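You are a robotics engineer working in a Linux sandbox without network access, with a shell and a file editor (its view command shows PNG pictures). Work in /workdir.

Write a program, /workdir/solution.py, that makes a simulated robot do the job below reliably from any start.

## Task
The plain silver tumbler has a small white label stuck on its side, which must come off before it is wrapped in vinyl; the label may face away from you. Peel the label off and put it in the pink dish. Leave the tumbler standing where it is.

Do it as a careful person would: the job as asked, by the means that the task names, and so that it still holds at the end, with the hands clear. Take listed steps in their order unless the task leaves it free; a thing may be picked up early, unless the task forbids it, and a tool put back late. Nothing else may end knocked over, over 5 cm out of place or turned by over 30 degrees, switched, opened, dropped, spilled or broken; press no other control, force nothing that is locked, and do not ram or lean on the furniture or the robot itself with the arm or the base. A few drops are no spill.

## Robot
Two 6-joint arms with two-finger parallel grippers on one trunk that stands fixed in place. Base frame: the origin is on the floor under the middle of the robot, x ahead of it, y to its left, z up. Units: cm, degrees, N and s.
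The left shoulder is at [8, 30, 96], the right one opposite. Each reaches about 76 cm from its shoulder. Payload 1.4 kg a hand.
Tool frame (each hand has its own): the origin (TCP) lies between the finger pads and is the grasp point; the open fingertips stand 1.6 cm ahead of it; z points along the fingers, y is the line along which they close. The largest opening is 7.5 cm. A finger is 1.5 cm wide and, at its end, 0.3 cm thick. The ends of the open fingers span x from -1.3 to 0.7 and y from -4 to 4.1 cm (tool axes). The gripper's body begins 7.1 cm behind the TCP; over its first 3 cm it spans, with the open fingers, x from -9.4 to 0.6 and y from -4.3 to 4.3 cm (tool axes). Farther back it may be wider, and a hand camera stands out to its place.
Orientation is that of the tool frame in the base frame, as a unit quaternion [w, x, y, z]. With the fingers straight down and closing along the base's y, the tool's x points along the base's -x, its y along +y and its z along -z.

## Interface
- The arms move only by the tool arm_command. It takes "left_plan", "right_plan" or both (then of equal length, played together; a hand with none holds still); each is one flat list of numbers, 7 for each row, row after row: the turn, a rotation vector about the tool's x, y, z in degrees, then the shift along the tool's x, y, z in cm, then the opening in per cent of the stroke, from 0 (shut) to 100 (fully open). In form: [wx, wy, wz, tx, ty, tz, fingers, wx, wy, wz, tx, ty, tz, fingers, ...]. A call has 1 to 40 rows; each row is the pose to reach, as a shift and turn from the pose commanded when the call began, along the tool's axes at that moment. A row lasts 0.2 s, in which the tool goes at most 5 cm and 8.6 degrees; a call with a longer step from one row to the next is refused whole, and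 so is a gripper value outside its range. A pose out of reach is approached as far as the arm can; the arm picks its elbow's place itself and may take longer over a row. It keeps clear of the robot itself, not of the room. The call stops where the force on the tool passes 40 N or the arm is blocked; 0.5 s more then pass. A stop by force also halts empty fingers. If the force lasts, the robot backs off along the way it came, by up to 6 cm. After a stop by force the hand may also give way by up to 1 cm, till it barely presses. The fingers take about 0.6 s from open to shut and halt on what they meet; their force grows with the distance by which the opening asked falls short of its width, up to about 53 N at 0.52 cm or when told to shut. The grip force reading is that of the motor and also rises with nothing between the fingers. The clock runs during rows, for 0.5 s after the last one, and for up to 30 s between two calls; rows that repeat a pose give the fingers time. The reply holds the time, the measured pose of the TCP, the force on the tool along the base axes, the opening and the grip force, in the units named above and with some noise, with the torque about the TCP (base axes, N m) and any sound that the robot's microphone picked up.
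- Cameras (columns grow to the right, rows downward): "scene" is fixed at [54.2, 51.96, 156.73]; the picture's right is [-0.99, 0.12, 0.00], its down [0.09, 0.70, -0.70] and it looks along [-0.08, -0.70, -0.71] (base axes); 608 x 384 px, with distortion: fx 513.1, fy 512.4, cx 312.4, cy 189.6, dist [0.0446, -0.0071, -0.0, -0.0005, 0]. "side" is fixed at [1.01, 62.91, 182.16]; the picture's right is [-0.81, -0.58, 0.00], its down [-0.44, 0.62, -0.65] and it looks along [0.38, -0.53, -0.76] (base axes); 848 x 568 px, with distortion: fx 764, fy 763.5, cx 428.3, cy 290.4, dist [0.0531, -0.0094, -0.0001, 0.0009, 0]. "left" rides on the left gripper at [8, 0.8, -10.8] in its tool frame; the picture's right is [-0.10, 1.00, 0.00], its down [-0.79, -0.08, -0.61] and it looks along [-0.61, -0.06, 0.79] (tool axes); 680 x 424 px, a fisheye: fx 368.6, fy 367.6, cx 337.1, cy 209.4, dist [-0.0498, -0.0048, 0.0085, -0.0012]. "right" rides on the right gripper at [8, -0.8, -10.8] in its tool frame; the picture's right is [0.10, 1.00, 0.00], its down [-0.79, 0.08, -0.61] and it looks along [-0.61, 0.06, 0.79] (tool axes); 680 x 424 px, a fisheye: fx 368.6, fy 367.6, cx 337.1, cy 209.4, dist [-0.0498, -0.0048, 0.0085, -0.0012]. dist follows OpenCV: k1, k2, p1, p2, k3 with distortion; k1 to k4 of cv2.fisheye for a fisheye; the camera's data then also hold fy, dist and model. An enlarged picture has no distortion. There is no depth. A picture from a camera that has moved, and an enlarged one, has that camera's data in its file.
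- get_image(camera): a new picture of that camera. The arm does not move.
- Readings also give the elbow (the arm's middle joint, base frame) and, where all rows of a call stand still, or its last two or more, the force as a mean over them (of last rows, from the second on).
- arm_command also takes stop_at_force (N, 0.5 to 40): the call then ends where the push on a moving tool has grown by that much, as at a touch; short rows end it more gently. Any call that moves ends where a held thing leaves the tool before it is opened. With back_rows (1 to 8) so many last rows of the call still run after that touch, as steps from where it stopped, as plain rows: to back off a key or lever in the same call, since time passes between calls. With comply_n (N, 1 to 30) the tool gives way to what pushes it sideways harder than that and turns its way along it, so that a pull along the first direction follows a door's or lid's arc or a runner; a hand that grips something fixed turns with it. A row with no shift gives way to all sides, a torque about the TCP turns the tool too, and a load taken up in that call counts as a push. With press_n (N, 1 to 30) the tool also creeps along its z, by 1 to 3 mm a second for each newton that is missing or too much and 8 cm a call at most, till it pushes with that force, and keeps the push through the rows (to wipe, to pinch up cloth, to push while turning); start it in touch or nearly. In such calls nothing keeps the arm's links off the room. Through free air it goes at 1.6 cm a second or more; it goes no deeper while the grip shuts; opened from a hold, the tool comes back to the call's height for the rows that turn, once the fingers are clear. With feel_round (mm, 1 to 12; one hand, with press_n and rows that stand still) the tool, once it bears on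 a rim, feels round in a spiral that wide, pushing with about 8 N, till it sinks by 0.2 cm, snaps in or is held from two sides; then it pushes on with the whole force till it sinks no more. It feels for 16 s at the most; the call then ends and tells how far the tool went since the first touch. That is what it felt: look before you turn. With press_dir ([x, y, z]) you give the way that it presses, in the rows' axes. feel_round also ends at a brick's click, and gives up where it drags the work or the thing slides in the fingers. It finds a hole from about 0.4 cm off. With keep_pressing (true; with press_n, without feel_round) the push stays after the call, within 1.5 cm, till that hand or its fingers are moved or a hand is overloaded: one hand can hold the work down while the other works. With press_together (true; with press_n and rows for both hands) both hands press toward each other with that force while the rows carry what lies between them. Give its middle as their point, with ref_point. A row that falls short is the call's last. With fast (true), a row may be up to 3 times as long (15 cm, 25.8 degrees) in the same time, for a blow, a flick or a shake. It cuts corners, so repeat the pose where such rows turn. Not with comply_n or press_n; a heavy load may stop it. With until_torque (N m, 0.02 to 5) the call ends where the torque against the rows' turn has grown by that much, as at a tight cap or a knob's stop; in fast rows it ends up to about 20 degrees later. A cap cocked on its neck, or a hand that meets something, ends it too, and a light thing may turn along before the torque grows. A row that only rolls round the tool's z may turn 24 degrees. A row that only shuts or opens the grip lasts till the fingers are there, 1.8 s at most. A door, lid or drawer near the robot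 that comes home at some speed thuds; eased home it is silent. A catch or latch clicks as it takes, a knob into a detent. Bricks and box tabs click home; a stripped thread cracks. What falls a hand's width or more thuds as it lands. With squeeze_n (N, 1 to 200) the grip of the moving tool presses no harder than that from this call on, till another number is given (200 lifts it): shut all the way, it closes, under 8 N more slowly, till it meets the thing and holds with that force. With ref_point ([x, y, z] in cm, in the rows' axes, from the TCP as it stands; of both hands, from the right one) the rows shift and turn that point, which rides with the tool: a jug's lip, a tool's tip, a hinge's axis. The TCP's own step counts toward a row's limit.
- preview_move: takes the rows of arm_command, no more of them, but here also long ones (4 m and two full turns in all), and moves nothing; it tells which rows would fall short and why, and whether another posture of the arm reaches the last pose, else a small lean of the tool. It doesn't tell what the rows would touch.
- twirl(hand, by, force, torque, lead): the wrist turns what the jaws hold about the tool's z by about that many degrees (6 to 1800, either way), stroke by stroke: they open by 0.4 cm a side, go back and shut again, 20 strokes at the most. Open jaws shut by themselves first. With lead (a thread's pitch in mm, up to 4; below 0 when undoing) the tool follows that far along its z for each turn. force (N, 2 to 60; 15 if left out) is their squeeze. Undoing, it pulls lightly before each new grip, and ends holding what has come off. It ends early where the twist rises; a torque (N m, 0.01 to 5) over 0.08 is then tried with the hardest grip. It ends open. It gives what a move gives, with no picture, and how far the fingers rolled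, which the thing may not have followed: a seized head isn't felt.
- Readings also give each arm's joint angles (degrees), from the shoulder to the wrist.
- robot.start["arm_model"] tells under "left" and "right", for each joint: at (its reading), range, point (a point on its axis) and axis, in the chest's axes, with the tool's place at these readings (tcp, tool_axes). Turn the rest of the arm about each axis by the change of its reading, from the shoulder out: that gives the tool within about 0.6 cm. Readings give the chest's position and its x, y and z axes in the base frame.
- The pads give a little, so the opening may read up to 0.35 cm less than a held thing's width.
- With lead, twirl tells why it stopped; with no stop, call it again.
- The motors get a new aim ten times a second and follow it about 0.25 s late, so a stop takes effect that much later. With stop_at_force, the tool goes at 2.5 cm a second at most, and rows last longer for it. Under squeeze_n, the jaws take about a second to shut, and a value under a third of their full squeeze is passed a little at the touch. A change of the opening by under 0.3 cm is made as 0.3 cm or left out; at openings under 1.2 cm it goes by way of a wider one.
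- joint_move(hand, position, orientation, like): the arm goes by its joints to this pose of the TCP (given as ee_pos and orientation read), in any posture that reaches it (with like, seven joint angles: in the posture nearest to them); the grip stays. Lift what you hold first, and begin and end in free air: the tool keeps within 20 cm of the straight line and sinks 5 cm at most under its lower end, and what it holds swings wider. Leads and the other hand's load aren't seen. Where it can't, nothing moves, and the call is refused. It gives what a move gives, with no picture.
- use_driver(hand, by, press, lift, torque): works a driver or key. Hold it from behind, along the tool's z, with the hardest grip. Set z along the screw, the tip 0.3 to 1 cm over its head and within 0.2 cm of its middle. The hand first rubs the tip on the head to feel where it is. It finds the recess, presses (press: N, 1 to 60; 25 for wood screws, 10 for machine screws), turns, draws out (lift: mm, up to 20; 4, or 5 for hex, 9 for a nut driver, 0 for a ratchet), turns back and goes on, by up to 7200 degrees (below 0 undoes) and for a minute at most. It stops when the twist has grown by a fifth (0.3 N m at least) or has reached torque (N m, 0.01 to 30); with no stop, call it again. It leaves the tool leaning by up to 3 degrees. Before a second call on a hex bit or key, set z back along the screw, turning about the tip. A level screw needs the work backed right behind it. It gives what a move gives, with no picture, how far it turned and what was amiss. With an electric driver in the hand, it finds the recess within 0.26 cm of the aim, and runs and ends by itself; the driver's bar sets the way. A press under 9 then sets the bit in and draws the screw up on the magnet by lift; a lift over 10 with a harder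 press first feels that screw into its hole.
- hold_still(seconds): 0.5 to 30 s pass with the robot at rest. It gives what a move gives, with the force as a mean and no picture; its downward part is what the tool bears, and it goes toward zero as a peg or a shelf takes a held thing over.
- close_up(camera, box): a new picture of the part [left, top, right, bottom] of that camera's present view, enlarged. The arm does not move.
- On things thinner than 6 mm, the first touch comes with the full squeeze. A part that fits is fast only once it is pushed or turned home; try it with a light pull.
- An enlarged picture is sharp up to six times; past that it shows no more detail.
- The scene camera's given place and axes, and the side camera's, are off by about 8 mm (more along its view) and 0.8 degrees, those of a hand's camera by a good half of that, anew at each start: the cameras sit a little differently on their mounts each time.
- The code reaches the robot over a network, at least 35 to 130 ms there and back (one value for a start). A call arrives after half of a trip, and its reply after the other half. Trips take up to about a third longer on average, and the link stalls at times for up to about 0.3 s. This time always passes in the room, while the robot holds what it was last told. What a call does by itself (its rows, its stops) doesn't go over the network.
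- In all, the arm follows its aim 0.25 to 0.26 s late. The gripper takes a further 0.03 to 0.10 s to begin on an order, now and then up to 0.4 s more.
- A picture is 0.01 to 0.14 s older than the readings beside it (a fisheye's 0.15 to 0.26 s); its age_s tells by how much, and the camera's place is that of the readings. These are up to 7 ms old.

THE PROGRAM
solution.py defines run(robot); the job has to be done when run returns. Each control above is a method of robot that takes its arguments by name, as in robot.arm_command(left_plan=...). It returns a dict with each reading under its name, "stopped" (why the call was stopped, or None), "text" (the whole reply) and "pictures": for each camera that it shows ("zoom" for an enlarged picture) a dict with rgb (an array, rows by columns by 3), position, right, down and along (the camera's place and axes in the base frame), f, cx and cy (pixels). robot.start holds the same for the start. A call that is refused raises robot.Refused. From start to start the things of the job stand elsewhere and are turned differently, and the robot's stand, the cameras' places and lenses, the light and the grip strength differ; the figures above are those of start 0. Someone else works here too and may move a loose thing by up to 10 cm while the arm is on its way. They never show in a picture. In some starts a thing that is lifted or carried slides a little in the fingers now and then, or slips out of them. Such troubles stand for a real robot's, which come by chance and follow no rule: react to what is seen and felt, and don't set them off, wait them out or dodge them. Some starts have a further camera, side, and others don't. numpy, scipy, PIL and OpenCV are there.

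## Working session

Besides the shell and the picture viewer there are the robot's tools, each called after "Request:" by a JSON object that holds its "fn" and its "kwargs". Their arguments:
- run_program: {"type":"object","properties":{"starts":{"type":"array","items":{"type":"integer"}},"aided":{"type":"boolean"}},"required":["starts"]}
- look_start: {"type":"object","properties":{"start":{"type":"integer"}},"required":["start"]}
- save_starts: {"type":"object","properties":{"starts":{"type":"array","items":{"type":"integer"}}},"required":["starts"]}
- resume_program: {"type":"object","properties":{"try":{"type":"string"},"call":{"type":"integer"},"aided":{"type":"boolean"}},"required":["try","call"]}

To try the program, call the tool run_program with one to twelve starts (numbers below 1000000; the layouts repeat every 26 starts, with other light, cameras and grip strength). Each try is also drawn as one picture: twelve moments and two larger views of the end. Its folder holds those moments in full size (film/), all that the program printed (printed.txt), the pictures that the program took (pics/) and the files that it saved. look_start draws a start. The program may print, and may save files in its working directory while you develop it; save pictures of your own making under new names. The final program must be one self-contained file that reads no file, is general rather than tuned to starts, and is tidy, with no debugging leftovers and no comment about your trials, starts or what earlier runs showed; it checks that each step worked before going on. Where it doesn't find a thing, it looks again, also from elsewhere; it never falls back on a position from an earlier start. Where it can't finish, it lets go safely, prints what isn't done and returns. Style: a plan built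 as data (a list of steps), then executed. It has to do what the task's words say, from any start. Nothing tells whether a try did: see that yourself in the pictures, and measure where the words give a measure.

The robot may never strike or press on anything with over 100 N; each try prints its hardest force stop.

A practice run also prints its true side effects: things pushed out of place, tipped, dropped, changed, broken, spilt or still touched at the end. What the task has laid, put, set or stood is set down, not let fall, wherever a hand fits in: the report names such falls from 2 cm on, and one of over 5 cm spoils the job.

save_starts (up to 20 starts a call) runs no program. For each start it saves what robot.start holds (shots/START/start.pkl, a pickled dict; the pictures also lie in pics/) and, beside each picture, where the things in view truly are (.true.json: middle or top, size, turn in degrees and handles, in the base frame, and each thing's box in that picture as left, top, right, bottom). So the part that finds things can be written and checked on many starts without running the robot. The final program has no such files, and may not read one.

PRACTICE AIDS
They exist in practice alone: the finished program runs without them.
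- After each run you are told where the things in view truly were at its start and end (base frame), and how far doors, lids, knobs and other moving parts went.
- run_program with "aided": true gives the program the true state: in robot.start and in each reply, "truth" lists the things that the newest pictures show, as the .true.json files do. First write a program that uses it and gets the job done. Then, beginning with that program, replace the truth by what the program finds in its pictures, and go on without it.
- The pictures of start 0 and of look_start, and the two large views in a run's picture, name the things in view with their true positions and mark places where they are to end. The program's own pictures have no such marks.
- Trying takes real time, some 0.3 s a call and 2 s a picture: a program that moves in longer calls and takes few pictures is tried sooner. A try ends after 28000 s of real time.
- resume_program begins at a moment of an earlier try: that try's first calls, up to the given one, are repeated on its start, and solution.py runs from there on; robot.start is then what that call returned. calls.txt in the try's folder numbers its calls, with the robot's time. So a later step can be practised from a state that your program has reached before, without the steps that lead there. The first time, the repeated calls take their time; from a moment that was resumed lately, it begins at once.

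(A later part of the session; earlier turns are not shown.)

```bash
cd /workdir && cat dev/p3.py dev/dbg.py dev/lg.py dev/mk.sh
```

```text
# -------------------------------------------------------------------- the arms

class Reach:
    """Which poses an arm gets to, worked out from its model."""

    def __init__(self, start, side):
        model = start["arm_model"][side]
        chest = Pose(np.array(start["chest position"]), np.array(start["chest axes"]).T)
        tool = Pose(chest.to_base(model["tcp"]), chest.axes @ np.array(model["tool_axes"]).T)
        hub, shoulder, _, elbow, bend, swing, roll = chest.to_base(model["point"])
        axes = np.array(model["axis"]) @ chest.axes.T
        wrist = swing + axes[5] * ((roll - swing) @ axes[5])
        self.hub = hub * [1, 1, 0]
        self.shoulder = np.array([np.linalg.norm((shoulder - hub)[:2]), shoulder[2]])
        self.links = np.linalg.norm([elbow - shoulder, bend - elbow, wrist - bend], axis=1)
        self.wrist = tool.to_own(wrist)
        self.signs = np.round([axes[0][2], 1, 1, 1, -axes[5] @ tool.axes[:, 0], axes[6] @ tool.axes[:, 2]])
        zero = np.delete(model["at"], 2) - self._posture(tool)[0]
        self.ranges = np.delete(model["range"], 2, 0) - zero[:, None]

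    def _posture(self, pose):
        upper, fore, hand = self.links
        wrist = pose.to_base(self.wrist) - self.hub
        yaw = heading(wrist)
        fingers = turn(0, 0, -yaw) @ pose.axes[:, 2]
        pitch, swing = np.arctan2(-fingers[2], fingers[0]), np.arcsin(fingers[1])
        unrolled = turn(0, 0, yaw) @ turn(0, np.degrees(pitch), 0) @ aimed(np.degrees(swing))
        roll = heading(unrolled.T @ pose.axes[:, 0])
        span = [np.linalg.norm(wrist[:2]) - hand * np.cos(pitch), wrist[2] + hand * np.sin(pitch)] - self.shoulder
        length = np.linalg.norm(span)
        elbow = np.arccos(np.clip((length ** 2 - upper ** 2 - fore ** 2) / (2 * upper * fore), -1, 1))
        lift = np.arctan2(*span) - np.arctan2(fore * np.sin(elbow), upper + fore * np.cos(elbow))
        bends = np.degrees([lift, elbow, pitch + np.pi / 2 - lift - elbow, swing])
        return self.signs * np.r_[yaw, bends, roll], upper + fore - length

    def spare(self, pose):
        """How much reach is left at a pose; three degrees of a joint count as 1 cm."""
        angles, stretch = self._posture(pose)
        return min(stretch, np.min([angles - self.ranges[:, 0], self.ranges[:, 1] - angles]) / 3)

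    def nearest(self, pose):
        """The pose, drawn in as far as it takes to keep the elbow from going straight."""
        for _ in range(3):
            missing = max(LEAST_SPARE - self._posture(pose)[1], 0)
            pose = pose.shifted(missing * unit((self.hub - pose.to_base(self.wrist)) * [1, 1, 0]))
        return pose


def between(start, goal, part):
    """A pose on the way from one to the other; fingers that are level in both stay so."""
    swing = Rotation.align_vectors(goal.axes[:, 2], start.axes[:, 2])[0].as_rotvec(degrees=True)
    roll = turn_vector((turn(*swing) @ start.axes).T @ goal.axes)
    return Pose(start.at + part * (goal.at - start.at), turn(*part * swing) @ start.axes @ turn(*part * roll))


class Arm:
    """One arm: what it was told, what it reads and what its camera sees."""

    def __init__(self, robot, side):
        self.robot, self.side = robot, side
        self.reach = Reach(robot.start, side)
        self._read(robot.start)
        self.command = self.home = self.pose
        self.lens = View(robot.start["pictures"][side])     # the camera, in the tool's axes
        self.lens.pose = Pose(self.pose.to_own(self.lens.pose.at), self.pose.axes.T @ self.lens.pose.axes)
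        self.rest = self.pose.shifted(REST_LIFT * UP)
        self.opening = self.width
        self.camera_error = None

    def _read(self, reply):
        w, x, y, z = reply[self.side + "_orientation"]
        self.pose = Pose(np.array(reply[self.side + "_ee_pos"]), Rotation.from_quat([x, y, z, w]).as_matrix())
        self.width = reply[self.side + "_grip_width"]

    def _play(self, poses, **options):
        for first in range(0, len(poses), ROWS_PER_CALL):
            batch = poses[first:first + ROWS_PER_CALL]
            rows = [[*turn_vector(self.command.axes.T @ pose.axes), *self.command.to_own(pose.at),
                     np.clip(100 * self.opening / STROKE, 0, 100)] for pose in batch]
            reply = self.robot.arm_command(**{self.side + "_plan": np.ravel(rows).tolist()}, **options)
            self._read(reply)
            self.command = self.pose if reply["stopped"] else batch[-1]
            if reply["stopped"]:
                raise (Lost if "left the tool" in reply["stopped"] else Failed)(reply["stopped"])

    def move(self, *goals, speed=FAST):
        """Go through the poses and come to rest."""
        poses = [self.command]
        for goal in goals:
            start = poses[-1]
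            far = np.linalg.norm(goal.at - start.at) / speed
            turned = np.linalg.norm(turn_vector(start.axes.T @ goal.axes)) / TURN_SPEED
            count = int(max(far, turned) / ROW_SECONDS) + 2
            poses += [between(start, goal, (1 - np.cos(np.pi * row / count)) / 2) for row in range(1, count + 1)]
        self._play(poses[1:] + poses[-1:] * 2)

    def steer(self, goal, speed=SLOW):
        """Move so that the readings end at the goal: the arm trails its command as it does now."""
        self.move(self.reach.nearest(Pose(goal.at + self.command.at - self.pose.at,
                                          self.command.axes @ self.pose.axes.T @ goal.axes)), speed=speed)

    def grip(self, opening, **options):
        self.opening = opening
        self._play([self.command] * 6, **options)

    def holds_label(self):
        return self.opening == 0 and abs(self.width - LABEL_WIDTH) < 0.35

    def outward(self, point):
        """The heading from the shoulder to a point."""
        return heading(point - self.reach.hub)

    def look(self, point=None, radius=None):
        """A view of the hand's camera: all of it, or enlarged about a point."""
        offset = 0.0 if self.camera_error is None else self.pose.axes @ self.camera_error
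        if point is None:
            return View(self.robot.get_image(camera=self.side)["pictures"][self.side], offset)
        box = self.lens.box(self.pose.to_own(point - offset), radius)
        return View(self.robot.close_up(camera=self.side, box=box)["pictures"]["zoom"], offset)

    def hidden(self):
        """The part of the camera's picture that the fingers, and a label between them, may cover."""
        label = itertools.product((-2.0, 2.3), (-1.1, 1.1), (TIP[2],))
        points = np.array([*finger_points(self.width + 0.4), *label])
        corners = self.lens.project(points if self.camera_error is None else points - self.camera_error)
        mask = np.zeros(self.lens.grey.shape, np.uint8)
        return cv2.fillConvexPoly(mask, cv2.convexHull(corners.astype(np.int32)), 1)


def finger_points(opening):
    """Points on the outer faces of the fingers, in the tool's axes."""
    return [(x, side * (opening / 2 + TIP_THICKNESS + 0.36 * back), TIP[2] - back)
            for back in np.arange(0, 7.2, 0.5) for side in (-1, 1)
            for x in np.linspace(0.6, -0.3 - 1.15 * back, 2 + int(back))]


def hand_points(opening):
    """Points on the fingers, the gripper's body and its camera, in the tool's axes."""
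    body = itertools.product(np.linspace(0.6, -9.4, 9), np.linspace(-4.5, 4.5, 9), (-7.1, -10.1))
    camera = itertools.product((4.0, 7.0, 8.6, 10.2), (-2.0, 0.0, 2.0), (-10.0, -13.2))
    return np.array([*finger_points(opening), *body, *camera])


def arm_points(reach, pose, opening):
    """Points on the hand, the wrist and the forearm, in the base frame."""
    wrist = pose.to_base(reach.wrist)
    outward = unit((wrist - reach.hub) * [1, 1, 0])
    aside = np.cross(UP, outward)
    above = unit(np.cross(pose.axes[:, 2], aside))
    block = [wrist + 4 * a * aside + b * above + 4 * c * pose.axes[:, 2]
             for a in (-1, 1) for b in (-4, 2, 8) for c in (-1, 1)]
    forearm = [wrist + 5 * a * aside - b * outward for a in (-1, 1) for b in range(0, 25, 4)]
    return np.concatenate([pose.to_base(hand_points(opening)), block, forearm])


def gap_to_cylinder(points, foot, radius, height):
    """How near the points come to an upright cylinder."""
    beside = np.linalg.norm(points[:, :2] - foot[:2], axis=1) - radius
    over = points[:, 2] - foot[2] - height
    return np.min(np.minimum(np.maximum(beside, over), 0) + np.hypot(np.maximum(beside, 0), np.maximum(over, 0)))


class Relief:
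    """The heights of the dish, what lies in it and the table around it, in the dish's axes."""

    CELL, SPAN = 0.2, 30.0

    def __init__(self, scraps):
        radius = np.linalg.norm(grid(*[np.arange(-self.SPAN, self.SPAN, self.CELL)] * 2), axis=-1)
        heights = np.interp(radius, [DISH_FOOT_RADIUS, DISH_RADIUS, DISH_RADIUS + 0.1, DISH_RADIUS + 0.2],
                            [DISH_FLOOR, DISH_HEIGHT, DISH_HEIGHT, 0.6])
        heights[self._cells(np.reshape(scraps, (-1, 3)))] = DISH_FLOOR + SCRAP_HEIGHT
        self.heights = cv2.dilate(heights, disc(5))

    def _cells(self, points):
        cells = np.clip((points[..., :2] + self.SPAN) / self.CELL + 0.5, 0, 2 * self.SPAN / self.CELL - 1).astype(int)
        return cells[..., 0], cells[..., 1]

    def lowest(self, axes, spots):
        """How low the fingertips can bring the label over each spot."""
        label = itertools.product(np.linspace(-1.6, 2.0, 7), (-0.8, 0.0, 0.8), (TIP[2],))
        wrist = itertools.product((-4.4,), (-4.0, 4.0), (-17.0, -24.0))
        points = np.array([*hand_points(RELEASE_OPENING), *label, *wrist]) - TIP
        margins = 0.15 + 0.05 * np.linalg.norm(points, axis=1)
        points = points @ axes.T
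        return np.max(self.heights[self._cells(spots[:, None] + points)] + margins - points[:, 2], axis=1)


# ======== dev only
np.set_printoptions(precision=2, suppress=True, linewidth=200)
_run = run
class _Spy:
    def __init__(s, robot):
        s._r = robot; s.start = robot.start; s.Refused = robot.Refused; s.n = 0
    def __getattr__(s, name):
        f = getattr(s._r, name)
        def g(**kw):
            r = f(**kw); s.n += 1
            if name == 'arm_command':
                side = 'left' if 'left_plan' in kw else 'right'
                print(f"  #{s.n} t={r['t']} {side} {r[side+'_ee_pos']} w={r[side+'_grip_width']} {r['stopped'] or ''}", [(t['name'][:5], t['centre']) for t in r.get('truth') or () if t['name'] == 'size label'])
            elif r.get('truth'):
                print(f"  #{s.n} {name}", [(t['name'][:5], t['centre'], t.get('yaw'), t.get('tilt')) for t in r['truth'] if t['name'] in ('size label', 'blank tumbler', 'scrap dish')])
            return r
        return g
_see = Job.see_label
def _see2(s, span):
    _see(s, span); a = s.arm
    print('     label-tip', a.pose.to_own(s.label.at) - TIP, 'rot', turn_vector(a.pose.axes.T @ s.label.axes), 'at', s.label.at, 'spare %.1f' % a.reach.spare(a.command))
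Job.see_label = _see2
_sd = Job.see_dish
def _sd2(s, **kw):
    v = _sd(s, **kw); a = s.arm; r = s.release
    print('     dish', s.dish.at, 'tilt', turn_vector(s.dish.axes)[:2], 'tip', s.dish.to_own(a.pose.to_base(TIP)), 'pitch %.0f' % np.degrees(np.arcsin(-(s.dish.axes.T @ a.pose.axes)[2, 2])), 'low %.2f' % (s.relief.lowest(s.dish.axes.T @ a.pose.axes, s.dish.to_own(a.pose.to_base(TIP))[None] * [1, 1, 0])[0] if r else 0), 'plan', *((r.spot[:2], np.array(r[1:]).round()) if r else ()), 'spare %.1f' % a.reach.spare(a.command))
    return v
Job.see_dish = _sd2
_bl = Job.best_lean
def _bl2(s):
    r = _bl(s); print('     lean', r, s.arm.side); return r
Job.best_lean = _bl2
_wa = white_area
def white_area(v, d):
    r = _wa(v, d); print('     white %.2f' % r); return r
_ce = camera_error
def camera_error(*a):
    r = _ce(*a); print('     camera error', r); return r
import builtins
_lines = []
def print(*a): _lines.append(' '.join(str(x) for x in a))
def run(robot):
    try: _run(_Spy(robot))
    finally:
        open('log.txt', 'w').write('\n'.join(_lines) + '\n')
        for l in _lines:
            if l.startswith(('  trouble', 'Not done')): builtins.print(l[:110])


import sys,re
for s in sys.argv[2:]:
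    print('=====',s);on=sys.argv[1]=='-'
    for l in open(s+'/log.txt'):
        on=on or l.startswith(sys.argv[1])
        l=re.sub(r"\('(\w)\w* ?', ",r"\1(",l.rstrip()).replace(', ',',').replace('get_image','img').replace('close_up','zoom')
        if on: print(l[:200])
#!/bin/sh
cd /workdir; cat dev/p1.py dev/p2.py dev/p3.py dev/p4.py > dev/full.py
cat dev/full.py "$@" > solution.py; python3 -m py_compile solution.py && wc -l solution.py
```

```bash
cd /workdir && cat dev/p4.py
```

```text
# --------------------------------------------------------------------- the job

def label_on(foot, yaw):
    """The pose of a label on the tumbler's wall, for a hand that comes heading yaw."""
    return Pose(foot + LABEL_HEIGHT * UP - TUMBLER_RADIUS * level(yaw), aimed(yaw))


def pinch_pose(label, depth, lean):
    """The tool's pose with its tips at a depth beyond the label's face, aimed at the tumbler's axis."""
    tilt, swing = lean
    axis = Pose(label.to_base([0, 0, TUMBLER_RADIUS]), label.axes @ turn(swing, 0, 0))
    return tool_pose(axis.to_base([0, 0, depth - TUMBLER_RADIUS]), axis.axes @ turn(0, tilt, 0))


class Release(NamedTuple):
    """Where over the dish's floor, and with what turn of the hand, the label is let go."""
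    spot: np.ndarray
    yaw: float
    pitch: float
    roll: float


class Job:
    """What is known of the things, and the steps that the plan is made of."""

    def __init__(self, robot):
        self.robot = robot
        self.arms = [Arm(robot, side) for side in ("right", "left")]
        self.cameras = [name for name in ("scene", "side") if name in robot.start["pictures"]]
        self.tumbler = self.tumbler_from_afar = self.label = None
        self.dish = self.relief = self.white_before = self.release = None
        self.attempt = 0                # how often the present step was begun before

    # -- getting about

    def room(self, pose):
        """How near the arm comes to the tumbler, the dish or the table at a pose."""
        points = arm_points(self.arm.reach, pose, self.arm.opening)
        return min(gap_to_cylinder(points, self.tumbler, TUMBLER_RADIUS, TUMBLER_HEIGHT),
                   gap_to_cylinder(points, self.dish.at, DISH_RADIUS, DISH_HEIGHT),
                   points[:, 2].min() - TABLE_Z)

    def travel(self, goal, speed=FAST):
        """Go to a pose, straight or by way of poses nearer to the robot, clear of the things."""
        arm = self.arm
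        wanted = min(5.0, self.room(arm.command), self.room(goal)) - 0.5
        for back, lift in DETOURS:
            ways = [pose.shifted(lift * UP - back * level(arm.outward(pose.at)))
                    for pose in (arm.command, goal) if back or lift]
            stops = [arm.command, *ways, goal]
            passed = [between(a, b, part) for a, b in zip(stops, stops[1:]) for part in np.linspace(0.1, 1, 10)]
            if all(self.room(pose) > wanted and arm.reach.spare(pose) > -2 for pose in passed):
                return arm.move(*stops[1:], speed=speed)
        raise Failed("no clear way for the arm")

    def get_clear(self):
        """Take the fingers off the tumbler or out of the dish."""
        arm = self.arm
        if self.tumbler is None or arm.command is arm.home:
            return
        if arm.opening < PINCH_OPENING and not arm.holds_label():
            arm.grip(PINCH_OPENING)
        tip = arm.pose.to_base(TIP)
        if tip[2] < TABLE_Z + 9:
            arm.move(arm.reach.nearest(arm.command.shifted(5 * UP)), speed=SLOW)
        elif gap_to_cylinder(tip[None], self.tumbler, TUMBLER_RADIUS, TUMBLER_HEIGHT) < 4:
            arm.move(arm.command.shifted(-8 * arm.command.axes[:, 2]), speed=SLOW)

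    def park(self):
        """Bring the hand over the place where it started, unless it never left."""
        if self.arm.command is not self.arm.home:
            self.travel(self.arm.rest)

    def use(self, arm):
        """Go on with this arm."""
        if arm is not self.arm:
            self.park()
            self.arm = arm
        if arm.command is arm.home:
            arm.move(arm.rest)

    # -- seeing

    def fixed_views(self):
        return [View(self.robot.get_image(camera=name)["pictures"][name]) for name in self.cameras]

    def all_views(self):
        """Views of the table from the fixed cameras and, raised out of their way, from the hands."""
        views = []
        for arm in sorted(self.arms, key=lambda other: other is not self.arm):
            turned = aimed(-np.sign(arm.home.at[1]) * 30, *((HOVER[0], 90) if arm.holds_label() else (60, 0)))
            lookout = Pose(arm.rest.at + 5 * UP + (15 * turned[:, 2] if arm.holds_label() else 0), turned)
            if arm is self.arm and arm.command is not arm.home and self.dish is not None:
                self.travel(lookout, speed=CARRY)
            else:
                arm.move(arm.rest, lookout)
            views.append(arm.look())
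        return views + self.fixed_views()

    def locate_dish(self, views):
        score, foot = find_dish(views)
        if score < 0.25:
            raise Failed("no pink dish in sight")
        self.dish = Pose(foot, np.eye(3))

    def see_dish(self):
        """Measure the dish with the hand's camera."""
        view = self.arm.look()
        dish = fit_dish(view, Pose(find_dish([view])[1], np.eye(3)), self.arm.hidden())
        if dish is None:
            raise Failed("the hand does not see the dish")
        self.dish = dish
        return view

    def look_into_dish(self):
        """Bring the camera steeply over the dish, measure it and take an enlarged view."""
        arm, hidden = self.arm, self.arm.hidden()
        around = self.dish.at + (DISH_RADIUS + 2) * level(np.arange(0, 360, 15.0)) + DISH_HEIGHT * UP

        def merit(pose):
            seen = arm.lens.shows(pose.to_own(around)) & (arm.lens.sample(hidden, pose.to_own(around)) == 0)
            steep = unit(pose.to_base(arm.lens.pose.at) - self.dish.at)[2]
            return min(arm.reach.spare(pose), self.room(pose) - 5, 1) + seen.mean() + 3 * min(steep, 0.87)

        outward = arm.outward(self.dish.at)
        turns = itertools.product(outward + np.array([0, -20, 20]), (60, 45, 30), (0, -90, 90))
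        poses = [tool_pose(self.dish.at + up * UP - back * level(outward) - aside * axes[:, 0], axes)
                 for axes in itertools.starmap(aimed, turns)
                 for up, back, aside in itertools.product((16, 20), (0, 4, 8, 12), (0, -4))]
        self.travel(max(poses, key=merit))
        self.see_dish()
        return arm.look(self.dish.to_base(2 * UP), DISH_RADIUS + 1.5)

    def see_label(self, span):
        """Measure the label afresh, near where it was."""
        label = find_label(self.arm.look(self.label.at, span + 1.5), [self.label], span)
        if label is None:
            raise Failed("the label is not where it was")
        self.label = label
        self.tumbler = label.to_base([LABEL_HEIGHT, 0, TUMBLER_RADIUS])

    def spot_label(self, arm, yaw):
        """Look at the tumbler with a hand that heads yaw; tell whether it has found the label."""
        facing = label_on(self.tumbler, yaw)
        vantage = Pose(facing.to_base([-5, 0, -22]), facing.axes @ turn(0, 35, 0))
        if arm.reach.spare(vantage) < 0.5:
            return False
        self.use(arm)
        arm.opening = STROKE
        self.travel(vantage)
        if arm.camera_error is None:
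            arm.camera_error = camera_error(arm.look(arm.pose.to_base(TIP), 5.5), arm.pose, arm.width)
        guesses = [label_on(self.tumbler, yaw + swing) for swing in (0, -25, 25, -50, 50)]
        label = find_label(arm.look(facing.at, 10), guesses, 8)
        if label is None:
            self.tumbler = self.tumbler_from_afar = find_tumbler(self.fixed_views())
            return False
        self.label = label
        self.see_label(2)
        return arm.camera_error is not None

    def misfit(self, lean):
        """How far the fingertips stand from the label's middle, and how far they have yet to swing."""
        wanted, pose = pinch_pose(self.label, 0, lean), self.arm.pose
        return wanted.to_own(pose.to_base(TIP)) - TIP, turn_vector(pose.axes.T @ wanted.axes)[0]

    def check_grip(self):
        if not self.arm.holds_label():
            raise Lost(f"the fingers hold no label (opening {self.arm.width} cm)")

    # -- choosing the arm and its poses

    def merit(self, arm):
        """How well an arm reaches both the label and the dish."""
        outward = arm.outward(self.dish.at)
        over_dish, in_dish = (arm.reach.spare(tool_pose(self.dish.at + height * UP, aimed(outward, pitch, 90)))
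                              for height, pitch in ((10, HOVER[0]), (2, 30)))
        at_label = arm.reach.spare(tool_pose(self.label.at, self.label.axes))
        return min(2.5 * (at_label + 1.5), over_dish + 5, in_dish)

    def best_lean(self):
        """The least tilt and swing of the fingers that leave the arm some reach at the label."""
        def spare(lean):
            return self.arm.reach.spare(pinch_pose(self.label, PINCH_PRESS, lean).shifted(-DESCENT_LAG * UP))

        swing = PINCH_SWINGS[min(self.attempt, len(PINCH_SWINGS) - 1)]
        leans = [(tilt, 0) for tilt in PINCH_TILTS] + [(PINCH_TILTS[-1], side * swing) for side in (-1, 1)]
        if max(map(spare, leans)) < -4:
            raise Failed("the label is out of reach")
        return next((lean for lean in leans if spare(lean) > 1.2), max(leans, key=spare))

    def over_dish(self, release, pitch, up=0.0, back=0.0):
        """The lowest pose with this pitch over the spot of a release, or one so far above and behind it."""
        axes = aimed(release.yaw, pitch, release.roll)
        height = self.relief.lowest(axes, release.spot[None])[0] + up
        return tool_pose(self.dish.to_base(release.spot + height * UP - back * level(release.yaw)),
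                         self.dish.axes @ axes)

    def allows(self, pose):
        """Whether the arm reaches a pose, clear of the tumbler."""
        reach = self.arm.reach
        return reach.spare(pose) > 0.6 and gap_to_cylinder(
            arm_points(reach, pose, RELEASE_OPENING), self.tumbler, TUMBLER_RADIUS, TUMBLER_HEIGHT) > 3

    def plan_release(self):
        """Choose the spot and the hand's turn that let the label go nearest to the dish's floor."""
        spots = grid(*[np.linspace(-2.8, 2.8, 9)] * 2).reshape(-1, 3)
        spots = spots[np.linalg.norm(spots, axis=1) < 3.0]
        options = []
        for swing, roll in itertools.product(np.arange(-60, 61, 15.0), (-90, -75, 75, 90)):
            yaw = self.arm.outward(self.dish.at) + swing
            middle = Release(np.zeros(3), yaw, 0, roll)
            if not all(self.allows(self.over_dish(middle, *stage)) for stage in (HOVER, APPROACH, ENTRY)):
                continue
            entries = self.relief.lowest(aimed(yaw, ENTRY[0], roll), spots)
            change = np.linalg.norm(turn_vector(self.arm.command.axes.T @ aimed(yaw, 0, roll)))
            for pitch in range(15, 52, 4):
                heights = self.relief.lowest(aimed(yaw, pitch, roll), spots)
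                costs = (np.maximum(heights, LOW_ENOUGH) + entries + 0.04 * np.sum(spots ** 2, 1)
                         + 0.005 * (abs(swing) + 2 * pitch + change))
                options += [(cost, Release(spot, yaw, pitch, roll))
                            for cost, spot, height in zip(costs, spots, heights) if height < HIGHEST_RELEASE]
        for _, release in sorted(options, key=lambda option: option[0]):
            if self.allows(self.over_dish(release, release.pitch, -DESCENT_LAG)):
                self.release = release
                return
        raise Failed("the dish is out of reach")

    # -- the steps

    def survey(self):
        views = self.all_views() if self.attempt else self.fixed_views()
        self.tumbler = self.tumbler_from_afar = find_tumbler(views)
        self.label = label_on(self.tumbler, 0.0)
        self.locate_dish(views)

    def inspect_dish(self):
        self.use(max(self.arms, key=self.merit))
        view = self.look_into_dish()
        self.relief = Relief(find_scraps(view, self.dish))
        self.white_before = white_area(view, self.dish)

    def look_for_label(self):
        first = heading(self.label.axes[:, 2])
        for swing in VANTAGES:
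            self.label = label_on(self.tumbler, first + swing)
            if self.spot_label(self.arm if abs(swing) < 30 else max(self.arms, key=self.merit), first + swing):
                break
        else:
            raise Failed("no label in sight")
        best, yaw = max(self.arms, key=self.merit), heading(self.label.axes[:, 2])
        if self.merit(best) > self.merit(self.arm) + 3 and self.merit(self.arm) < 0:
            if not any(self.spot_label(best, yaw + swing) for swing in VANTAGES[:3]):
                raise Failed("the other hand does not see the label")
        self.plan_release()

    def close_in(self):
        arm = self.arm
        arm.opening = PINCH_OPENING
        self.travel(pinch_pose(self.label, -10, self.best_lean()))
        self.see_label(3)
        lean = self.best_lean()
        arm.steer(pinch_pose(self.label, -5.5, lean), speed=5)
        self.see_label(1.5)
        for depth in PINCH_DEPTHS:
            _, swing = self.misfit(lean)
            axes = arm.pose.axes @ turn(swing if depth < -1 else 0, 0, 0)
            arm.steer(tool_pose(pinch_pose(self.label, depth, lean).to_base(TIP), axes), SLOW if depth < 0 else 1.5)
            self.see_label(1)
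        off, swing = self.misfit(lean)
        if abs(off[0]) > 0.7 or abs(off[1]) > 0.3 or off[2] < 0.2 or abs(swing) > 2:
            raise Failed(f"the fingertips are {off.round(1)} cm and {swing:.1f} degrees off the label")

    def pinch(self):
        self.arm.grip(0.0, squeeze_n=PINCH_FORCE)
        self.check_grip()

    def peel(self):
        arm = self.arm
        away = -self.label.axes[:, 2]
        arm.move(arm.command.shifted(3 * away), speed=1.2)
        arm.move(arm.command.shifted(6 * away), speed=SLOW)
        self.check_grip()

    def carry(self):
        if self.attempt:
            self.locate_dish(self.all_views())
        for _ in range(3):
            expected = self.dish.at
            self.plan_release()
            self.travel(self.over_dish(self.release, *HOVER), speed=CARRY)
            self.check_grip()
            self.see_dish()
            if np.linalg.norm(self.dish.at - expected) < 2.5:
                return
        raise Failed("the dish keeps moving")

    def set_down(self):
        arm, release = self.arm, self.release
        arm.steer(self.over_dish(release, *APPROACH))
        if not shows_dish(arm.look(), self.dish, arm.hidden()):
            raise Failed("the dish is not where it was")
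        arm.steer(self.over_dish(release, *ENTRY))
        arm.move(arm.command.shifted(JOINT_PLAY * UP))
        for stage in (((ENTRY[0] + release.pitch) / 2, 0.5), (release.pitch, 0.4), (release.pitch, 0)):
            arm.steer(self.over_dish(release, *stage))
        self.check_grip()
        arm.grip(RELEASE_OPENING)
        arm.move(arm.reach.nearest(arm.command.shifted(5 * UP)), speed=SLOW)

    def check_dish(self):
        if self.attempt:
            self.locate_dish(self.all_views())
        if white_area(self.look_into_dish(), self.dish) < self.white_before + 0.7:
            raise Failed("the label is not seen in the dish")

    def check_tumbler(self):
        seen = find_tumbler(self.all_views() if self.attempt else self.fixed_views())
        if all(np.linalg.norm((seen - place)[:2]) > 4 for place in (self.tumbler, self.tumbler_from_afar)):
            raise Failed("the tumbler is not seen standing in its place")

    def let_go(self):
        """Lay a label that is still held on the table, and take the hand away."""
        arm = self.arm
        if arm.holds_label():
            spots = [self.tumbler * [1, 1, 0] + (TABLE_Z + 2.5) * UP - 16 * level(yaw) for yaw in range(-90, 91, 15)]
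            poses = [tool_pose(spot, aimed(arm.outward(spot), 45, roll)) for spot in spots for roll in (-90, 90)]
            low = max(poses, key=lambda pose: min(arm.reach.spare(pose), self.room(pose.shifted(UP)), 3))
            self.travel(low.shifted(8 * UP), speed=CARRY)
            arm.steer(low)
            arm.grip(RELEASE_OPENING)
            self.get_clear()
        self.park()


class Step(NamedTuple):
    name: str
    action: Callable
    tries: int                  # how often it may fail before the job is given up
    if_failed: Callable         # the action of the step to go on from
    if_lost: Callable = None    # the same where the label has left the fingers


PLAN = [
    Step("find the tumbler and the dish", Job.survey, 3, Job.survey),
    Step("look into the dish", Job.inspect_dish, 3, Job.survey),
    Step("find the label", Job.look_for_label, 2, Job.survey),
    Step("set the fingertips beside the label", Job.close_in, 5, Job.look_for_label),
    Step("pinch the label", Job.pinch, 4, Job.look_for_label),
    Step("peel it off", Job.peel, 4, Job.peel, Job.look_for_label),
    Step("carry it to the dish", Job.carry, 4, Job.carry, Job.check_dish),
    Step("set it down in the dish", Job.set_down, 4, Job.carry, Job.check_dish),
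    Step("see that it lies in the dish", Job.check_dish, 2, Job.check_dish),
    Step("take the hand away", Job.park, 2, Job.park),
    Step("see that the tumbler stands", Job.check_tumbler, 2, Job.check_tumbler),
]


def trouble_in(action, job):
    """Do an action; return what went wrong in it, or None."""
    try:
        action(job)
    except (Failed, job.robot.Refused) as trouble:
        print(f"  trouble: {trouble}")
        return trouble


def run(robot):
    job = Job(robot)
    begun, failed = Counter(), Counter()
    index = 0
    while index < len(PLAN):
        step = PLAN[index]
        print(step.name)
        job.attempt = begun[step]
        begun[step] += 1
        trouble = trouble_in(step.action, job)
        if trouble is None:
            index += 1
            continue
        failed[step] += 1
        trouble_in(Job.get_clear, job)
        if failed[step] == step.tries:
            trouble_in(Job.let_go, job)
            print("Not done:", "; ".join(step.name for step in PLAN[index:]))
            return
        resume = step.if_lost if isinstance(trouble, Lost) and step.if_lost else step.if_failed
        index = [step.action for step in PLAN].index(resume)
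    print("Done: the label lies in the pink dish and the tumbler stands where it was.")
```

```bash
cd /workdir && dev/mk.sh dev/dbg.py && ls runs | tail -3
```

```text
1097 solution.py
029_start14
030_start22
030_start3
```

Request:
{"fn": "run_program", "kwargs": {"starts": [14,12,2,7], "aided": true}}

```text
start 14: the program ran to its end; ended at 132 s after 75 calls; force stops 0; side effects: none; picture: runs/031_start14/film.png
truly, at the start (base frame, cm): size label middle [73.3, 5.0, 95.0], turned -90.0 degrees; scrap dish middle [79.7, -12.1, 81.5], turned 161.0 degrees; vinyl wad middle [78.3, -11.6, 81.1], turned 161.0 degrees; blank tumbler middle [77.0, 5.0, 90.2], turned -180.0 degrees
truly, at the end (base frame, cm): size label middle [76.6, -12.8, 80.8], turned -164.0 degrees; scrap dish middle [79.2, -12.4, 81.5], turned 160.0 degrees
truly, parts that move: weeding pen button slides from 0 (shut) to 5 (open) mm: -0 at the start, -0 to -0 on the way, -0 at the end
  trouble: the fingertips are [-0.  -0.4  0.1] cm and 0.2 degrees off the label
  trouble: the fingertips are [ 0.  -0.3  0.1] cm and 0.2 degrees off the label

start 12: the program ran to its end; ended at 80 s after 42 calls; force stops 0; side effects: none; picture: runs/031_start12/film.png
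truly, at the start (base frame, cm): size label middle [73.3, 5.0, 95.0], turned -90.0 degrees; scrap dish middle [60.6, -19.1, 81.5], turned -44.0 degrees; vinyl wad middle [59.9, -18.3, 81.0], turned -44.0 degrees; vinyl wad middle [61.7, -20.1, 81.1], turned -44.0 degrees; blank tumbler middle [77.0, 5.0, 90.2], turned -180.0 degrees
truly, at the end (base frame, cm): size label middle [60.5, -19.3, 80.8], turned -25.0 degrees; scrap dish middle [60.6, -19.1, 81.5], turned -44.0 degrees; vinyl wad middle [59.6, -18.3, 81.0], turned -47.0 degrees; vinyl wad middle [61.7, -20.1, 81.1], turned -44.0 degrees; blank tumbler middle [77.1, 5.0, 90.2], turned -179.0 degrees

start 2: the program ran to its end; ended at 72 s after 42 calls; force stops 0; side effects: none; picture: runs/031_start2/film.png
truly, at the start (base frame, cm): size label middle [68.3, 5.0, 95.0], turned -90.0 degrees; scrap dish middle [77.4, -12.9, 81.5], turned 147.0 degrees; blank tumbler middle [72.0, 5.0, 90.2], turned -180.0 degrees; vinyl wad middle [76.1, -12.1, 81.1], turned 147.0 degrees; vinyl wad middle [78.3, -13.6, 81.0], turned 147.0 degrees; resin ball middle [80.2, 42.9, 82.3], turned -90.0 degrees; vinyl squeegee middle [79.0, -45.1, 80.5], turned -82.0 degrees
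truly, at the end (base frame, cm): size label middle [74.9, -12.4, 80.8], turned 0.0 degrees; scrap dish middle [77.4, -12.9, 81.5], turned 147.0 degrees; blank tumbler middle [72.1, 5.0, 90.2], turned 180.0 degrees; resin ball middle [80.2, 42.9, 82.3], turned -90.0 degrees; vinyl wad middle [76.2, -12.1, 81.1], turned 147.0 degrees
truly, parts that move: weeding pen button slides from 0 (shut) to 5 (open) mm: -0 at the start, -0 to -0 on the way, -0 at the end

start 7: the program ran to its end; ended at 76 s after 42 calls; force stops 0; side effects: none; picture: runs/031_start7/film.png
truly, at the start (base frame, cm): size label middle [68.3, 10.0, 95.0], turned -90.0 degrees; scrap dish middle [59.9, -6.2, 81.5], turned 14.0 degrees; vinyl wad middle [58.8, -6.4, 81.0], turned 14.0 degrees; vinyl wad middle [61.3, -5.8, 81.1], turned 14.0 degrees; blank tumbler middle [72.0, 10.0, 90.2], turned -180.0 degrees; vinyl squeegee middle [79.0, -40.1, 80.5], turned -82.0 degrees; resin ball middle [80.2, 47.9, 82.3], turned -90.0 degrees
truly, at the end (base frame, cm): size label middle [59.7, -6.1, 81.6], turned -44.0 degrees; scrap dish middle [59.9, -6.2, 81.5], turned 14.0 degrees; vinyl wad middle [58.8, -6.5, 81.0], turned 14.0 degrees; vinyl wad middle [61.3, -5.8, 81.1], turned 14.0 degrees; blank tumbler middle [72.0, 10.0, 90.2], turned -180.0 degrees; vinyl squeegee middle [79.0, -40.1, 80.5], turned -82.0 degrees
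truly, parts that move: weeding pen button slides from 0 (shut) to 5 (open) mm: -0 at the start, -0 to -0 on the way, -0 at the end
```

```bash
cd /workdir && python3 dev/lg.py - runs/031_start14 | cut -c1-170
```

```text
===== runs/031_start14
find the tumbler and the dish
  #1 img [s([73.3,5.0,95.0],-90.0,90),s([79.7,-12.1,81.5],161.0,0),b([77.0,5.0,90.2],-180.0,0)]
  #2 img [s([73.3,5.0,95.0],-90.0,90),s([79.7,-12.1,81.5],161.0,0),b([77.0,5.0,90.2],-180.0,0)]
look into the dish
  #3 t=3.6 right [39.63,-30.02,100.32] w=7.5  [s([73.3,5.0,95.0])]
  #4 t=10.5 right [73.19,-13.52,101.27] w=7.5  [s([73.3,5.0,95.0])]
  #5 img [s([73.3,5.0,95.0],-90.0,90),s([79.7,-12.1,81.5],161.0,0),b([77.0,5.0,90.2],-180.0,0)]
     dish [ 79.48 -11.85  78.66] tilt [0.41 2.03] tip [-5.86 -0.82 21.62] pitch 29 low 0.00 plan spare 2.4
  #6 zoom [s([73.3,5.0,95.0],-90.0,90),s([79.7,-12.1,81.5],161.0,0),b([77.0,5.0,90.2],-180.0,0)]
     white 0.93
find the label
  #7 t=16.6 right [50.12,4.85,99.44] w=7.5  [s([73.3,5.0,95.0])]
  #8 zoom [s([73.3,5.0,95.0],-90.0,90),s([79.7,-12.1,81.5],161.0,0),b([77.0,5.0,90.2],-180.0,0)]
     camera error [ 0.04  0.31 -0.06]
  #9 zoom [s([73.3,5.0,95.0],-90.0,90),s([79.7,-12.1,81.5],161.0,0),b([77.0,5.0,90.2],-180.0,0)]
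  #10 zoom [s([73.3,5.0,95.0],-90.0,90),s([79.7,-12.1,81.5],161.0,0),b([77.0,5.0,90.2],-180.0,0)]
     label-tip [-8.59 -0.04 21.17] rot [ -1.22 -32.85  -0.35] at [73.58  4.92 93.09] spare 5.1
set the fingertips beside the label
     lean (-5,0) right
  #11 t=20.9 right [61.67,4.57,93.99] w=3.04  [s([73.3,5.0,95.0])]
  #12 zoom [s([73.3,5.0,95.0],-90.0,90),s([79.7,-12.1,81.5],161.0,0),b([77.0,5.0,90.2],-180.0,0)]
     label-tip [ 0.61  0.16 11.35] rot [ 0.14  4.52 -1.43] at [74.63  5.13 93.72] spare 9.0
     lean (-5,0) right
  #13 t=23.5 right [67.63,5.14,94.5] w=3.04  [s([73.3,5.0,95.0])]
  #14 zoom [s([73.3,5.0,95.0],-90.0,90),s([79.7,-12.1,81.5],161.0,0),b([77.0,5.0,90.2],-180.0,0)]
     label-tip [ 0.8  -0.42  5.41] rot [-0.18  5.64 -0.58] at [74.68  4.9  93.99] spare 4.2
  #15 t=25.6 right [69.36,4.72,94.05] w=3.04  [s([73.3,5.0,95.0])]
  #16 zoom [s([73.3,5.0,95.0],-90.0,90),s([79.7,-12.1,81.5],161.0,0),b([77.0,5.0,90.2],-180.0,0)]
     label-tip [ 0.2  -0.02  3.7 ] rot [-0.23  5.55 -0.36] at [74.67  4.83 94.04] spare 3.2
  #17 t=27.7 right [70.66,4.81,94.17] w=3.04  [s([73.3,5.0,95.0])]
  #18 zoom [s([73.3,5.0,95.0],-90.0,90),s([79.7,-12.1,81.5],161.0,0),b([77.0,5.0,90.2],-180.0,0)]
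     label-tip [ 0.22 -0.18  2.38] rot [ 0.34  6.06 -0.3 ] at [74.66  4.77 94.11] spare 2.0
  #19 t=29.9 right [72.17,4.76,94.2] w=3.04  [s([73.3,5.0,95.0])]
  #20 zoom [s([73.3,5.0,95.0],-90.0,90),s([79.7,-12.1,81.5],161.0,0),b([77.0,5.0,90.2],-180.0,0)]
     label-tip [ 0.04 -0.16  0.94] rot [ 0.4   5.64 -0.01] at [74.72  4.69 94.21] spare 0.9
  #21 t=32.3 right [73.28,4.25,94.24] w=3.04  [s([73.3,5.0,95.0])]
  #22 zoom [s([73.3,5.0,95.0],-90.0,90),s([79.7,-12.1,81.5],161.0,0),b([77.0,5.0,90.2],-180.0,0)]
     label-tip [ 0.03  0.42 -0.13] rot [0.2  5.69 0.01] at [74.74  4.72 94.18] spare 0.2
  trouble: the fingertips are [-0.  -0.4  0.1] cm and 0.2 degrees off the label
  #23 t=36.7 right [65.66,3.63,91.93] w=3.04  [s([73.3,5.0,95.0])]
find the label
  #24 t=39.5 right [52.16,3.54,98.19] w=7.46  [s([73.3,5.0,95.0])]
  #25 zoom [s([73.3,5.0,95.0],-90.0,90),s([79.7,-12.1,81.5],161.0,0),b([77.0,5.0,90.2],-180.0,0)]
  #26 zoom [s([73.3,5.0,95.0],-90.0,90),s([79.7,-12.1,81.5],161.0,0),b([77.0,5.0,90.2],-180.0,0)]
     label-tip [-8.54  0.88 18.8 ] rot [ -0.34 -32.98   0.49] at [73.63  4.95 93.15] spare 5.4
set the fingertips beside the label
     lean (-5,0) right
  #27 t=43.6 right [61.73,4.79,94.22] w=3.04  [s([73.3,5.0,95.0])]
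  #28 zoom [s([73.3,5.0,95.0],-90.0,90),s([79.7,-12.1,81.5],161.0,0),b([77.0,5.0,90.2],-180.0,0)]
     label-tip [ 0.89 -0.08 11.25] rot [ 0.25  4.78 -1.34] at [74.6   5.13 93.72] spare 9.0
     lean (-5,0) right
  #29 t=46.2 right [67.67,4.9,94.31] w=3.04  [s([73.3,5.0,95.0])]
  #30 zoom [s([73.3,5.0,95.0],-90.0,90),s([79.7,-12.1,81.5],161.0,0),b([77.0,5.0,90.2],-180.0,0)]
     label-tip [ 0.59 -0.18  5.35] rot [-0.24  5.51 -0.75] at [74.65  4.89 94.  ] spare 4.4
  #31 t=48.3 right [69.23,4.81,94.18] w=3.04  [s([73.3,5.0,95.0])]
  #32 zoom [s([73.3,5.0,95.0],-90.0,90),s([79.7,-12.1,81.5],161.0,0),b([77.0,5.0,90.2],-180.0,0)]
     label-tip [ 0.34 -0.13  3.8 ] rot [-0.14  5.54 -0.62] at [74.65  4.83 94.03] spare 3.2
  #33 t=50.7 right [70.79,4.65,94.21] w=3.04  [s([73.3,5.0,95.0])]
  #34 zoom [s([73.3,5.0,95.0],-90.0,90),s([79.7,-12.1,81.5],161.0,0),b([77.0,5.0,90.2],-180.0,0)]
     label-tip [0.15 0.07 2.32] rot [-0.25  5.48 -0.66] at [74.72  4.84 94.17] spare 2.1
  #35 t=52.9 right [72.1,4.82,94.13] w=3.04  [s([73.3,5.0,95.0])]
  #36 zoom [s([73.3,5.0,95.0],-90.0,90),s([79.7,-12.1,81.5],161.0,0),b([77.0,5.0,90.2],-180.0,0)]
     label-tip [ 0.   -0.19  1.  ] rot [ 0.36  5.51 -0.22] at [74.7   4.72 94.17] spare 0.9
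  #37 t=55.2 right [73.2,4.38,94.22] w=3.04  [s([73.3,5.0,95.0])]
  #38 zoom [s([73.3,5.0,95.0],-90.0,90),s([79.7,-12.1,81.5],161.0,0),b([77.0,5.0,90.2],-180.0,0)]
     label-tip [-0.    0.28 -0.07] rot [ 0.18  5.54 -0.22] at [74.73  4.71 94.2 ] spare 0.2
  trouble: the fingertips are [ 0.  -0.3  0.1] cm and 0.2 degrees off the label
  #39 t=59.6 right [65.54,3.56,91.88] w=3.04  [s([73.3,5.0,95.0])]
find the label
  #40 t=62.4 right [52.22,3.5,98.12] w=7.46  [s([73.3,5.0,95.0])]
  #41 zoom [s([73.3,5.0,95.0],-90.0,90),s([79.7,-12.1,81.5],161.0,0),b([77.0,5.0,90.2],-180.0,0)]
  #42 zoom [s([73.3,5.0,95.0],-90.0,90),s([79.7,-12.1,81.5],161.0,0),b([77.0,5.0,90.2],-180.0,0)]
     label-tip [-8.44  1.08 18.73] rot [ -0.76 -32.62   0.47] at [73.6   4.99 93.15] spare 5.4
set the fingertips beside the label
     lean (-5,-1.5) right
  #43 t=66.6 right [61.76,4.29,94.09] w=3.03  [s([73.3,5.0,95.0])]
  #44 zoom [s([73.3,5.0,95.0],-90.0,90),s([79.7,-12.1,81.5],161.0,0),b([77.0,5.0,90.2],-180.0,0)]
     label-tip [ 0.75  0.08 11.23] rot [ 1.67  4.63 -1.56] at [74.59  5.13 93.69] spare 9.6
     lean (-5,-1.5) right
  #45 t=69.3 right [67.5,4.74,94.34] w=3.03  [s([73.3,5.0,95.0])]
  #46 zoom [s([73.3,5.0,95.0],-90.0,90),s([79.7,-12.1,81.5],161.0,0),b([77.0,5.0,90.2],-180.0,0)]
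     label-tip [ 0.67 -0.21  5.5 ] rot [ 1.45  5.52 -0.64] at [74.63  4.92 93.94] spare 4.8
  #47 t=71.3 right [69.3,4.49,94.19] w=3.03  [s([73.3,5.0,95.0])]
  #48 zoom [s([73.3,5.0,95.0],-90.0,90),s([79.7,-12.1,81.5],161.0,0),b([77.0,5.0,90.2],-180.0,0)]
     label-tip [0.35 0.04 3.73] rot [ 1.55  5.46 -0.5 ] at [74.64  4.83 94.02] spare 3.5
  #49 t=73.5 right [70.85,4.77,94.23] w=3.03  [s([73.3,5.0,95.0])]
  #50 zoom [s([73.3,5.0,95.0],-90.0,90),s([79.7,-12.1,81.5],161.0,0),b([77.0,5.0,90.2],-180.0,0)]
     label-tip [ 0.23 -0.24  2.15] rot [ 1.66  5.39 -0.42] at [74.62  4.75 94.1 ] spare 2.3
  #51 t=75.7 right [72.05,4.38,93.91] w=3.03  [s([73.3,5.0,95.0])]
  #52 zoom [s([73.3,5.0,95.0],-90.0,90),s([79.7,-12.1,81.5],161.0,0),b([77.0,5.0,90.2],-180.0,0)]
     label-tip [-0.18  0.18  1.04] rot [ 1.64  5.54 -0.37] at [74.66  4.71 94.13] spare 1.4
  #53 t=78.3 right [73.5,4.4,94.81] w=3.03  [s([73.3,5.0,95.0])]
  #54 zoom [s([73.3,5.0,95.0],-90.0,90),s([79.7,-12.1,81.5],161.0,0),b([77.0,5.0,90.3],180.0,0)]
     label-tip [ 0.57  0.22 -0.43] rot [ 1.58  5.96 -0.55] at [74.69  4.68 94.21] spare 0.2
pinch the label
  #55 t=81.4 right [73.47,4.44,94.56] w=1.58  [s([73.5,4.8,95.1])]
peel it off
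  #56 t=85.2 right [70.75,3.88,92.38] w=1.58  [s([71.1,3.9,92.7])]
  #57 t=88.4 right [64.94,3.68,92.7] w=1.58  [s([65.2,3.7,93.1])]
carry it to the dish
  #58 t=95.4 right [73.1,-12.91,91.5] w=1.58  [s([73.3,-11.8,92.6])]
  #59 img [s([73.3,-11.8,92.6],-70.0,91),s([79.7,-12.1,81.5],161.0,0),b([77.1,4.9,90.2],-178.0,0)]
     dish [ 80.97 -12.68  78.43] tilt [-0.41  2.38] tip [-6.87  0.16 12.8 ] pitch -3 low 6.94 plan [-2.1  0. ] [14. 31. 75.] spare 7.9
set it down in the dish
  #60 t=98.8 right [76.95,-13.2,87.4] w=1.58  [s([77.2,-12.0,88.3])]
  #61 img [s([77.2,-12.0,88.3],-89.0,85),s([79.7,-12.1,81.5],161.0,0),b([77.1,4.9,90.2],-178.0,0)]
  #62 t=101.3 right [77.58,-13.22,84.09] w=1.58  [s([77.9,-12.0,84.8])]
  #63 t=102.7 right [77.49,-13.28,83.91] w=1.58  [s([77.9,-12.0,84.4])]
  #64 t=104.5 right [77.53,-13.31,83.9] w=1.58  [s([78.0,-12.2,84.1])]
  #65 t=106.3 right [76.97,-13.38,85.65] w=1.58  [s([77.5,-12.5,85.9])]
  #66 t=108.2 right [76.59,-13.27,83.4] w=1.58  [s([76.9,-12.5,83.2])]
  #67 t=110.7 right [76.65,-13.33,83.34] w=2.18  [s([77.2,-12.7,80.9])]
  #68 t=113.7 right [75.96,-13.28,87.66] w=2.18  [s([76.6,-12.8,80.8])]
see that it lies in the dish
  #69 t=122.6 right [69.93,-15.39,98.22] w=2.18  [s([76.6,-12.8,80.8])]
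  #70 t=124.6 right [75.8,-14.04,100.6] w=2.18  [s([76.6,-12.8,80.8])]
  #71 img [s([76.6,-12.8,80.8],-164.0,26),s([79.2,-12.4,81.5],160.0,0),b([77.1,4.9,90.2],-178.0,0)]
     dish [ 78.97 -12.68  78.5 ] tilt [0.59 2.12] tip [-2.72 -0.46 21.25] pitch 27 low 4.44 plan [-2.1  0. ] [14. 31. 75.] spare 0.9
  #72 zoom [s([76.6,-12.8,80.8],-164.0,26),s([79.2,-12.4,81.5],160.0,0),b([77.1,4.9,90.2],-178.0,0)]
     white 3.99
take the hand away
  #73 t=131.4 right [39.74,-29.85,100.08] w=2.18  [s([76.6,-12.8,80.8])]
see that the tumbler stands
  #74 img [s([76.6,-12.8,80.8],-164.0,26),s([79.2,-12.4,81.5],160.0,0)]
  #75 img [s([76.6,-12.8,80.8],-164.0,26),s([79.2,-12.4,81.5],160.0,0)]
Done: the label lies in the pink dish and the tumbler stands where it was.
```

```bash
cd /workdir && for s in 12 2 7; do echo == $s; grep -E "white|camera error|lean|label-tip|dish \[" runs/031_start$s/log.txt | cut -c1-170; done
```

```text
== 12
     dish [ 60.44 -18.    79.41] tilt [0.42 0.94] tip [-0.33 -0.94 20.92] pitch 44 low 0.00 plan spare 9.6
     white 0.76
     camera error [0.76 0.14 0.11]
     label-tip [-7.89 -0.45 19.85] rot [  0.65 -34.35   0.16] at [73.53  4.54 94.56] spare 4.2
     lean (-5, 0) right
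     label-tip [ 1.19  0.35 10.53] rot [-0.39  5.53  0.6 ] at [73.89  4.92 94.46] spare 8.7
     lean (-5, 0) right
     label-tip [1.1  0.1  5.51] rot [-0.11  6.06  0.09] at [73.92  4.96 94.55] spare 4.7
     label-tip [ 0.27 -0.14  3.77] rot [-0.08  5.99  0.29] at [73.96  4.96 94.62] spare 3.3
     label-tip [0.15 0.09 2.31] rot [-0.09  5.88  0.31] at [73.94  4.98 94.63] spare 2.2
     label-tip [ 0.11 -0.15  1.03] rot [-0.15  5.74  0.31] at [73.99  4.98 94.67] spare 1.0
     label-tip [-0.03  0.3  -0.28] rot [ 1.19  6.22 -0.07] at [74.09  5.08 94.77] spare 0.2
     dish [ 61.14 -18.66  79.01] tilt [0.42 1.68] tip [-4.58 -0.58 12.89] pitch -3 low 7.08 plan [-0.7 -0.7] [ 12.  51. -75.] spare -0.1
     dish [ 60.26 -19.07  79.21] tilt [-0.67  1.51] tip [-0.44  4.16 18.79] pitch 60 low 3.64 plan [-0.7 -0.7] [ 12.  51. -75.] spare 3.1
     white 3.07
== 2
     dish [ 77.15 -11.91  78.62] tilt [0.3  0.68] tip [-4.4  -2.05 21.99] pitch 29 low 0.00 plan spare 3.6
     white 0.93
     camera error [ 0.55 -0.74 -0.26]
     label-tip [-10.11  -0.34  19.07] rot [  0.75 -36.27   1.06] at [68.59  4.31 95.2 ] spare 7.4
     lean (4, 0) right
     label-tip [ 0.42  0.1  10.46] rot [ 0.84 -2.81  0.75] at [68.69  4.65 94.63] spare 11.6
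     lean (4, 0) right
     label-tip [-0.51  0.4   5.4 ] rot [-0.3  -3.26  0.38] at [68.69  4.83 94.73] spare 7.8
     label-tip [-0.14 -0.03  3.76] rot [-0.35 -3.27  0.32] at [68.69  4.88 94.77] spare 6.4
     label-tip [-0.18  0.03  2.3 ] rot [ 0.08 -3.41  0.17] at [68.69  4.92 94.77] spare 5.4
     label-tip [-0.04  0.02  0.89] rot [ 0.13 -3.59  0.03] at [68.72  4.96 94.83] spare 4.3
     label-tip [ 0.04  0.1  -0.34] rot [ 0.87 -2.94 -0.2 ] at [68.9   5.12 94.92] spare 3.2
     dish [ 77.97 -12.23  79.22] tilt [0.41 1.96] tip [-5.19 -0.28 12.03] pitch -4 low 7.15 plan [-1.4  0.7] [ 29.  39. -75.] spare 9.2
     dish [ 77.52 -12.37  79.47] tilt [0.53 0.46] tip [-3.55 -0.74 18.44] pitch 31 low 4.35 plan [-1.4  0.7] [ 29.  39. -75.] spare 2.8
     white 3.47
== 7
     dish [59.85 -6.96 78.93] tilt [-0.53  0.34] tip [-0.65  0.01 21.45] pitch 45 low 0.00 plan spare 1.4
     white 0.85
     camera error [ 0.62  0.15 -0.55]
     label-tip [-8.91  1.63 20.1 ] rot [ -1.07 -34.32  -0.11] at [68.67 10.51 94.17] spare 16.2
     lean (4, 0) left
     label-tip [-0.59 -0.26 10.5 ] rot [-0.   -3.36  0.06] at [68.99 10.19 94.26] spare 11.8
     lean (4, 0) left
     label-tip [-0.29  0.12  5.56] rot [ 0.27 -3.28  0.14] at [68.99 10.19 94.39] spare 13.9
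     label-tip [-0.19 -0.13  3.82] rot [-0.18 -3.1   0.27] at [69.01 10.18 94.48] spare 14.4
     label-tip [-0.15  0.06  2.25] rot [-0.2  -3.23  0.26] at [69.03 10.17 94.52] spare 13.0
     label-tip [-0.07 -0.04  0.88] rot [-0.17 -3.37  0.27] at [69.06 10.18 94.59] spare 11.8
     label-tip [ 0.03  0.06 -0.31] rot [-0.3  -2.43  0.47] at [69.21 10.12 94.68] spare 10.5
     dish [61.22 -6.41 79.01] tilt [0.28 0.37] tip [-5.25  1.53 12.56] pitch -3 low 6.95 plan [-1.4  0. ] [-34.  51. -75.] spare 4.2
     dish [59.77 -6.08 79.59] tilt [-0.91  0.92] tip [-1.11 -3.84 18.26] pitch 46 low 3.86 plan [-1.4  0. ] [-34.  51. -75.] spare 1.0
     white 3.65
```

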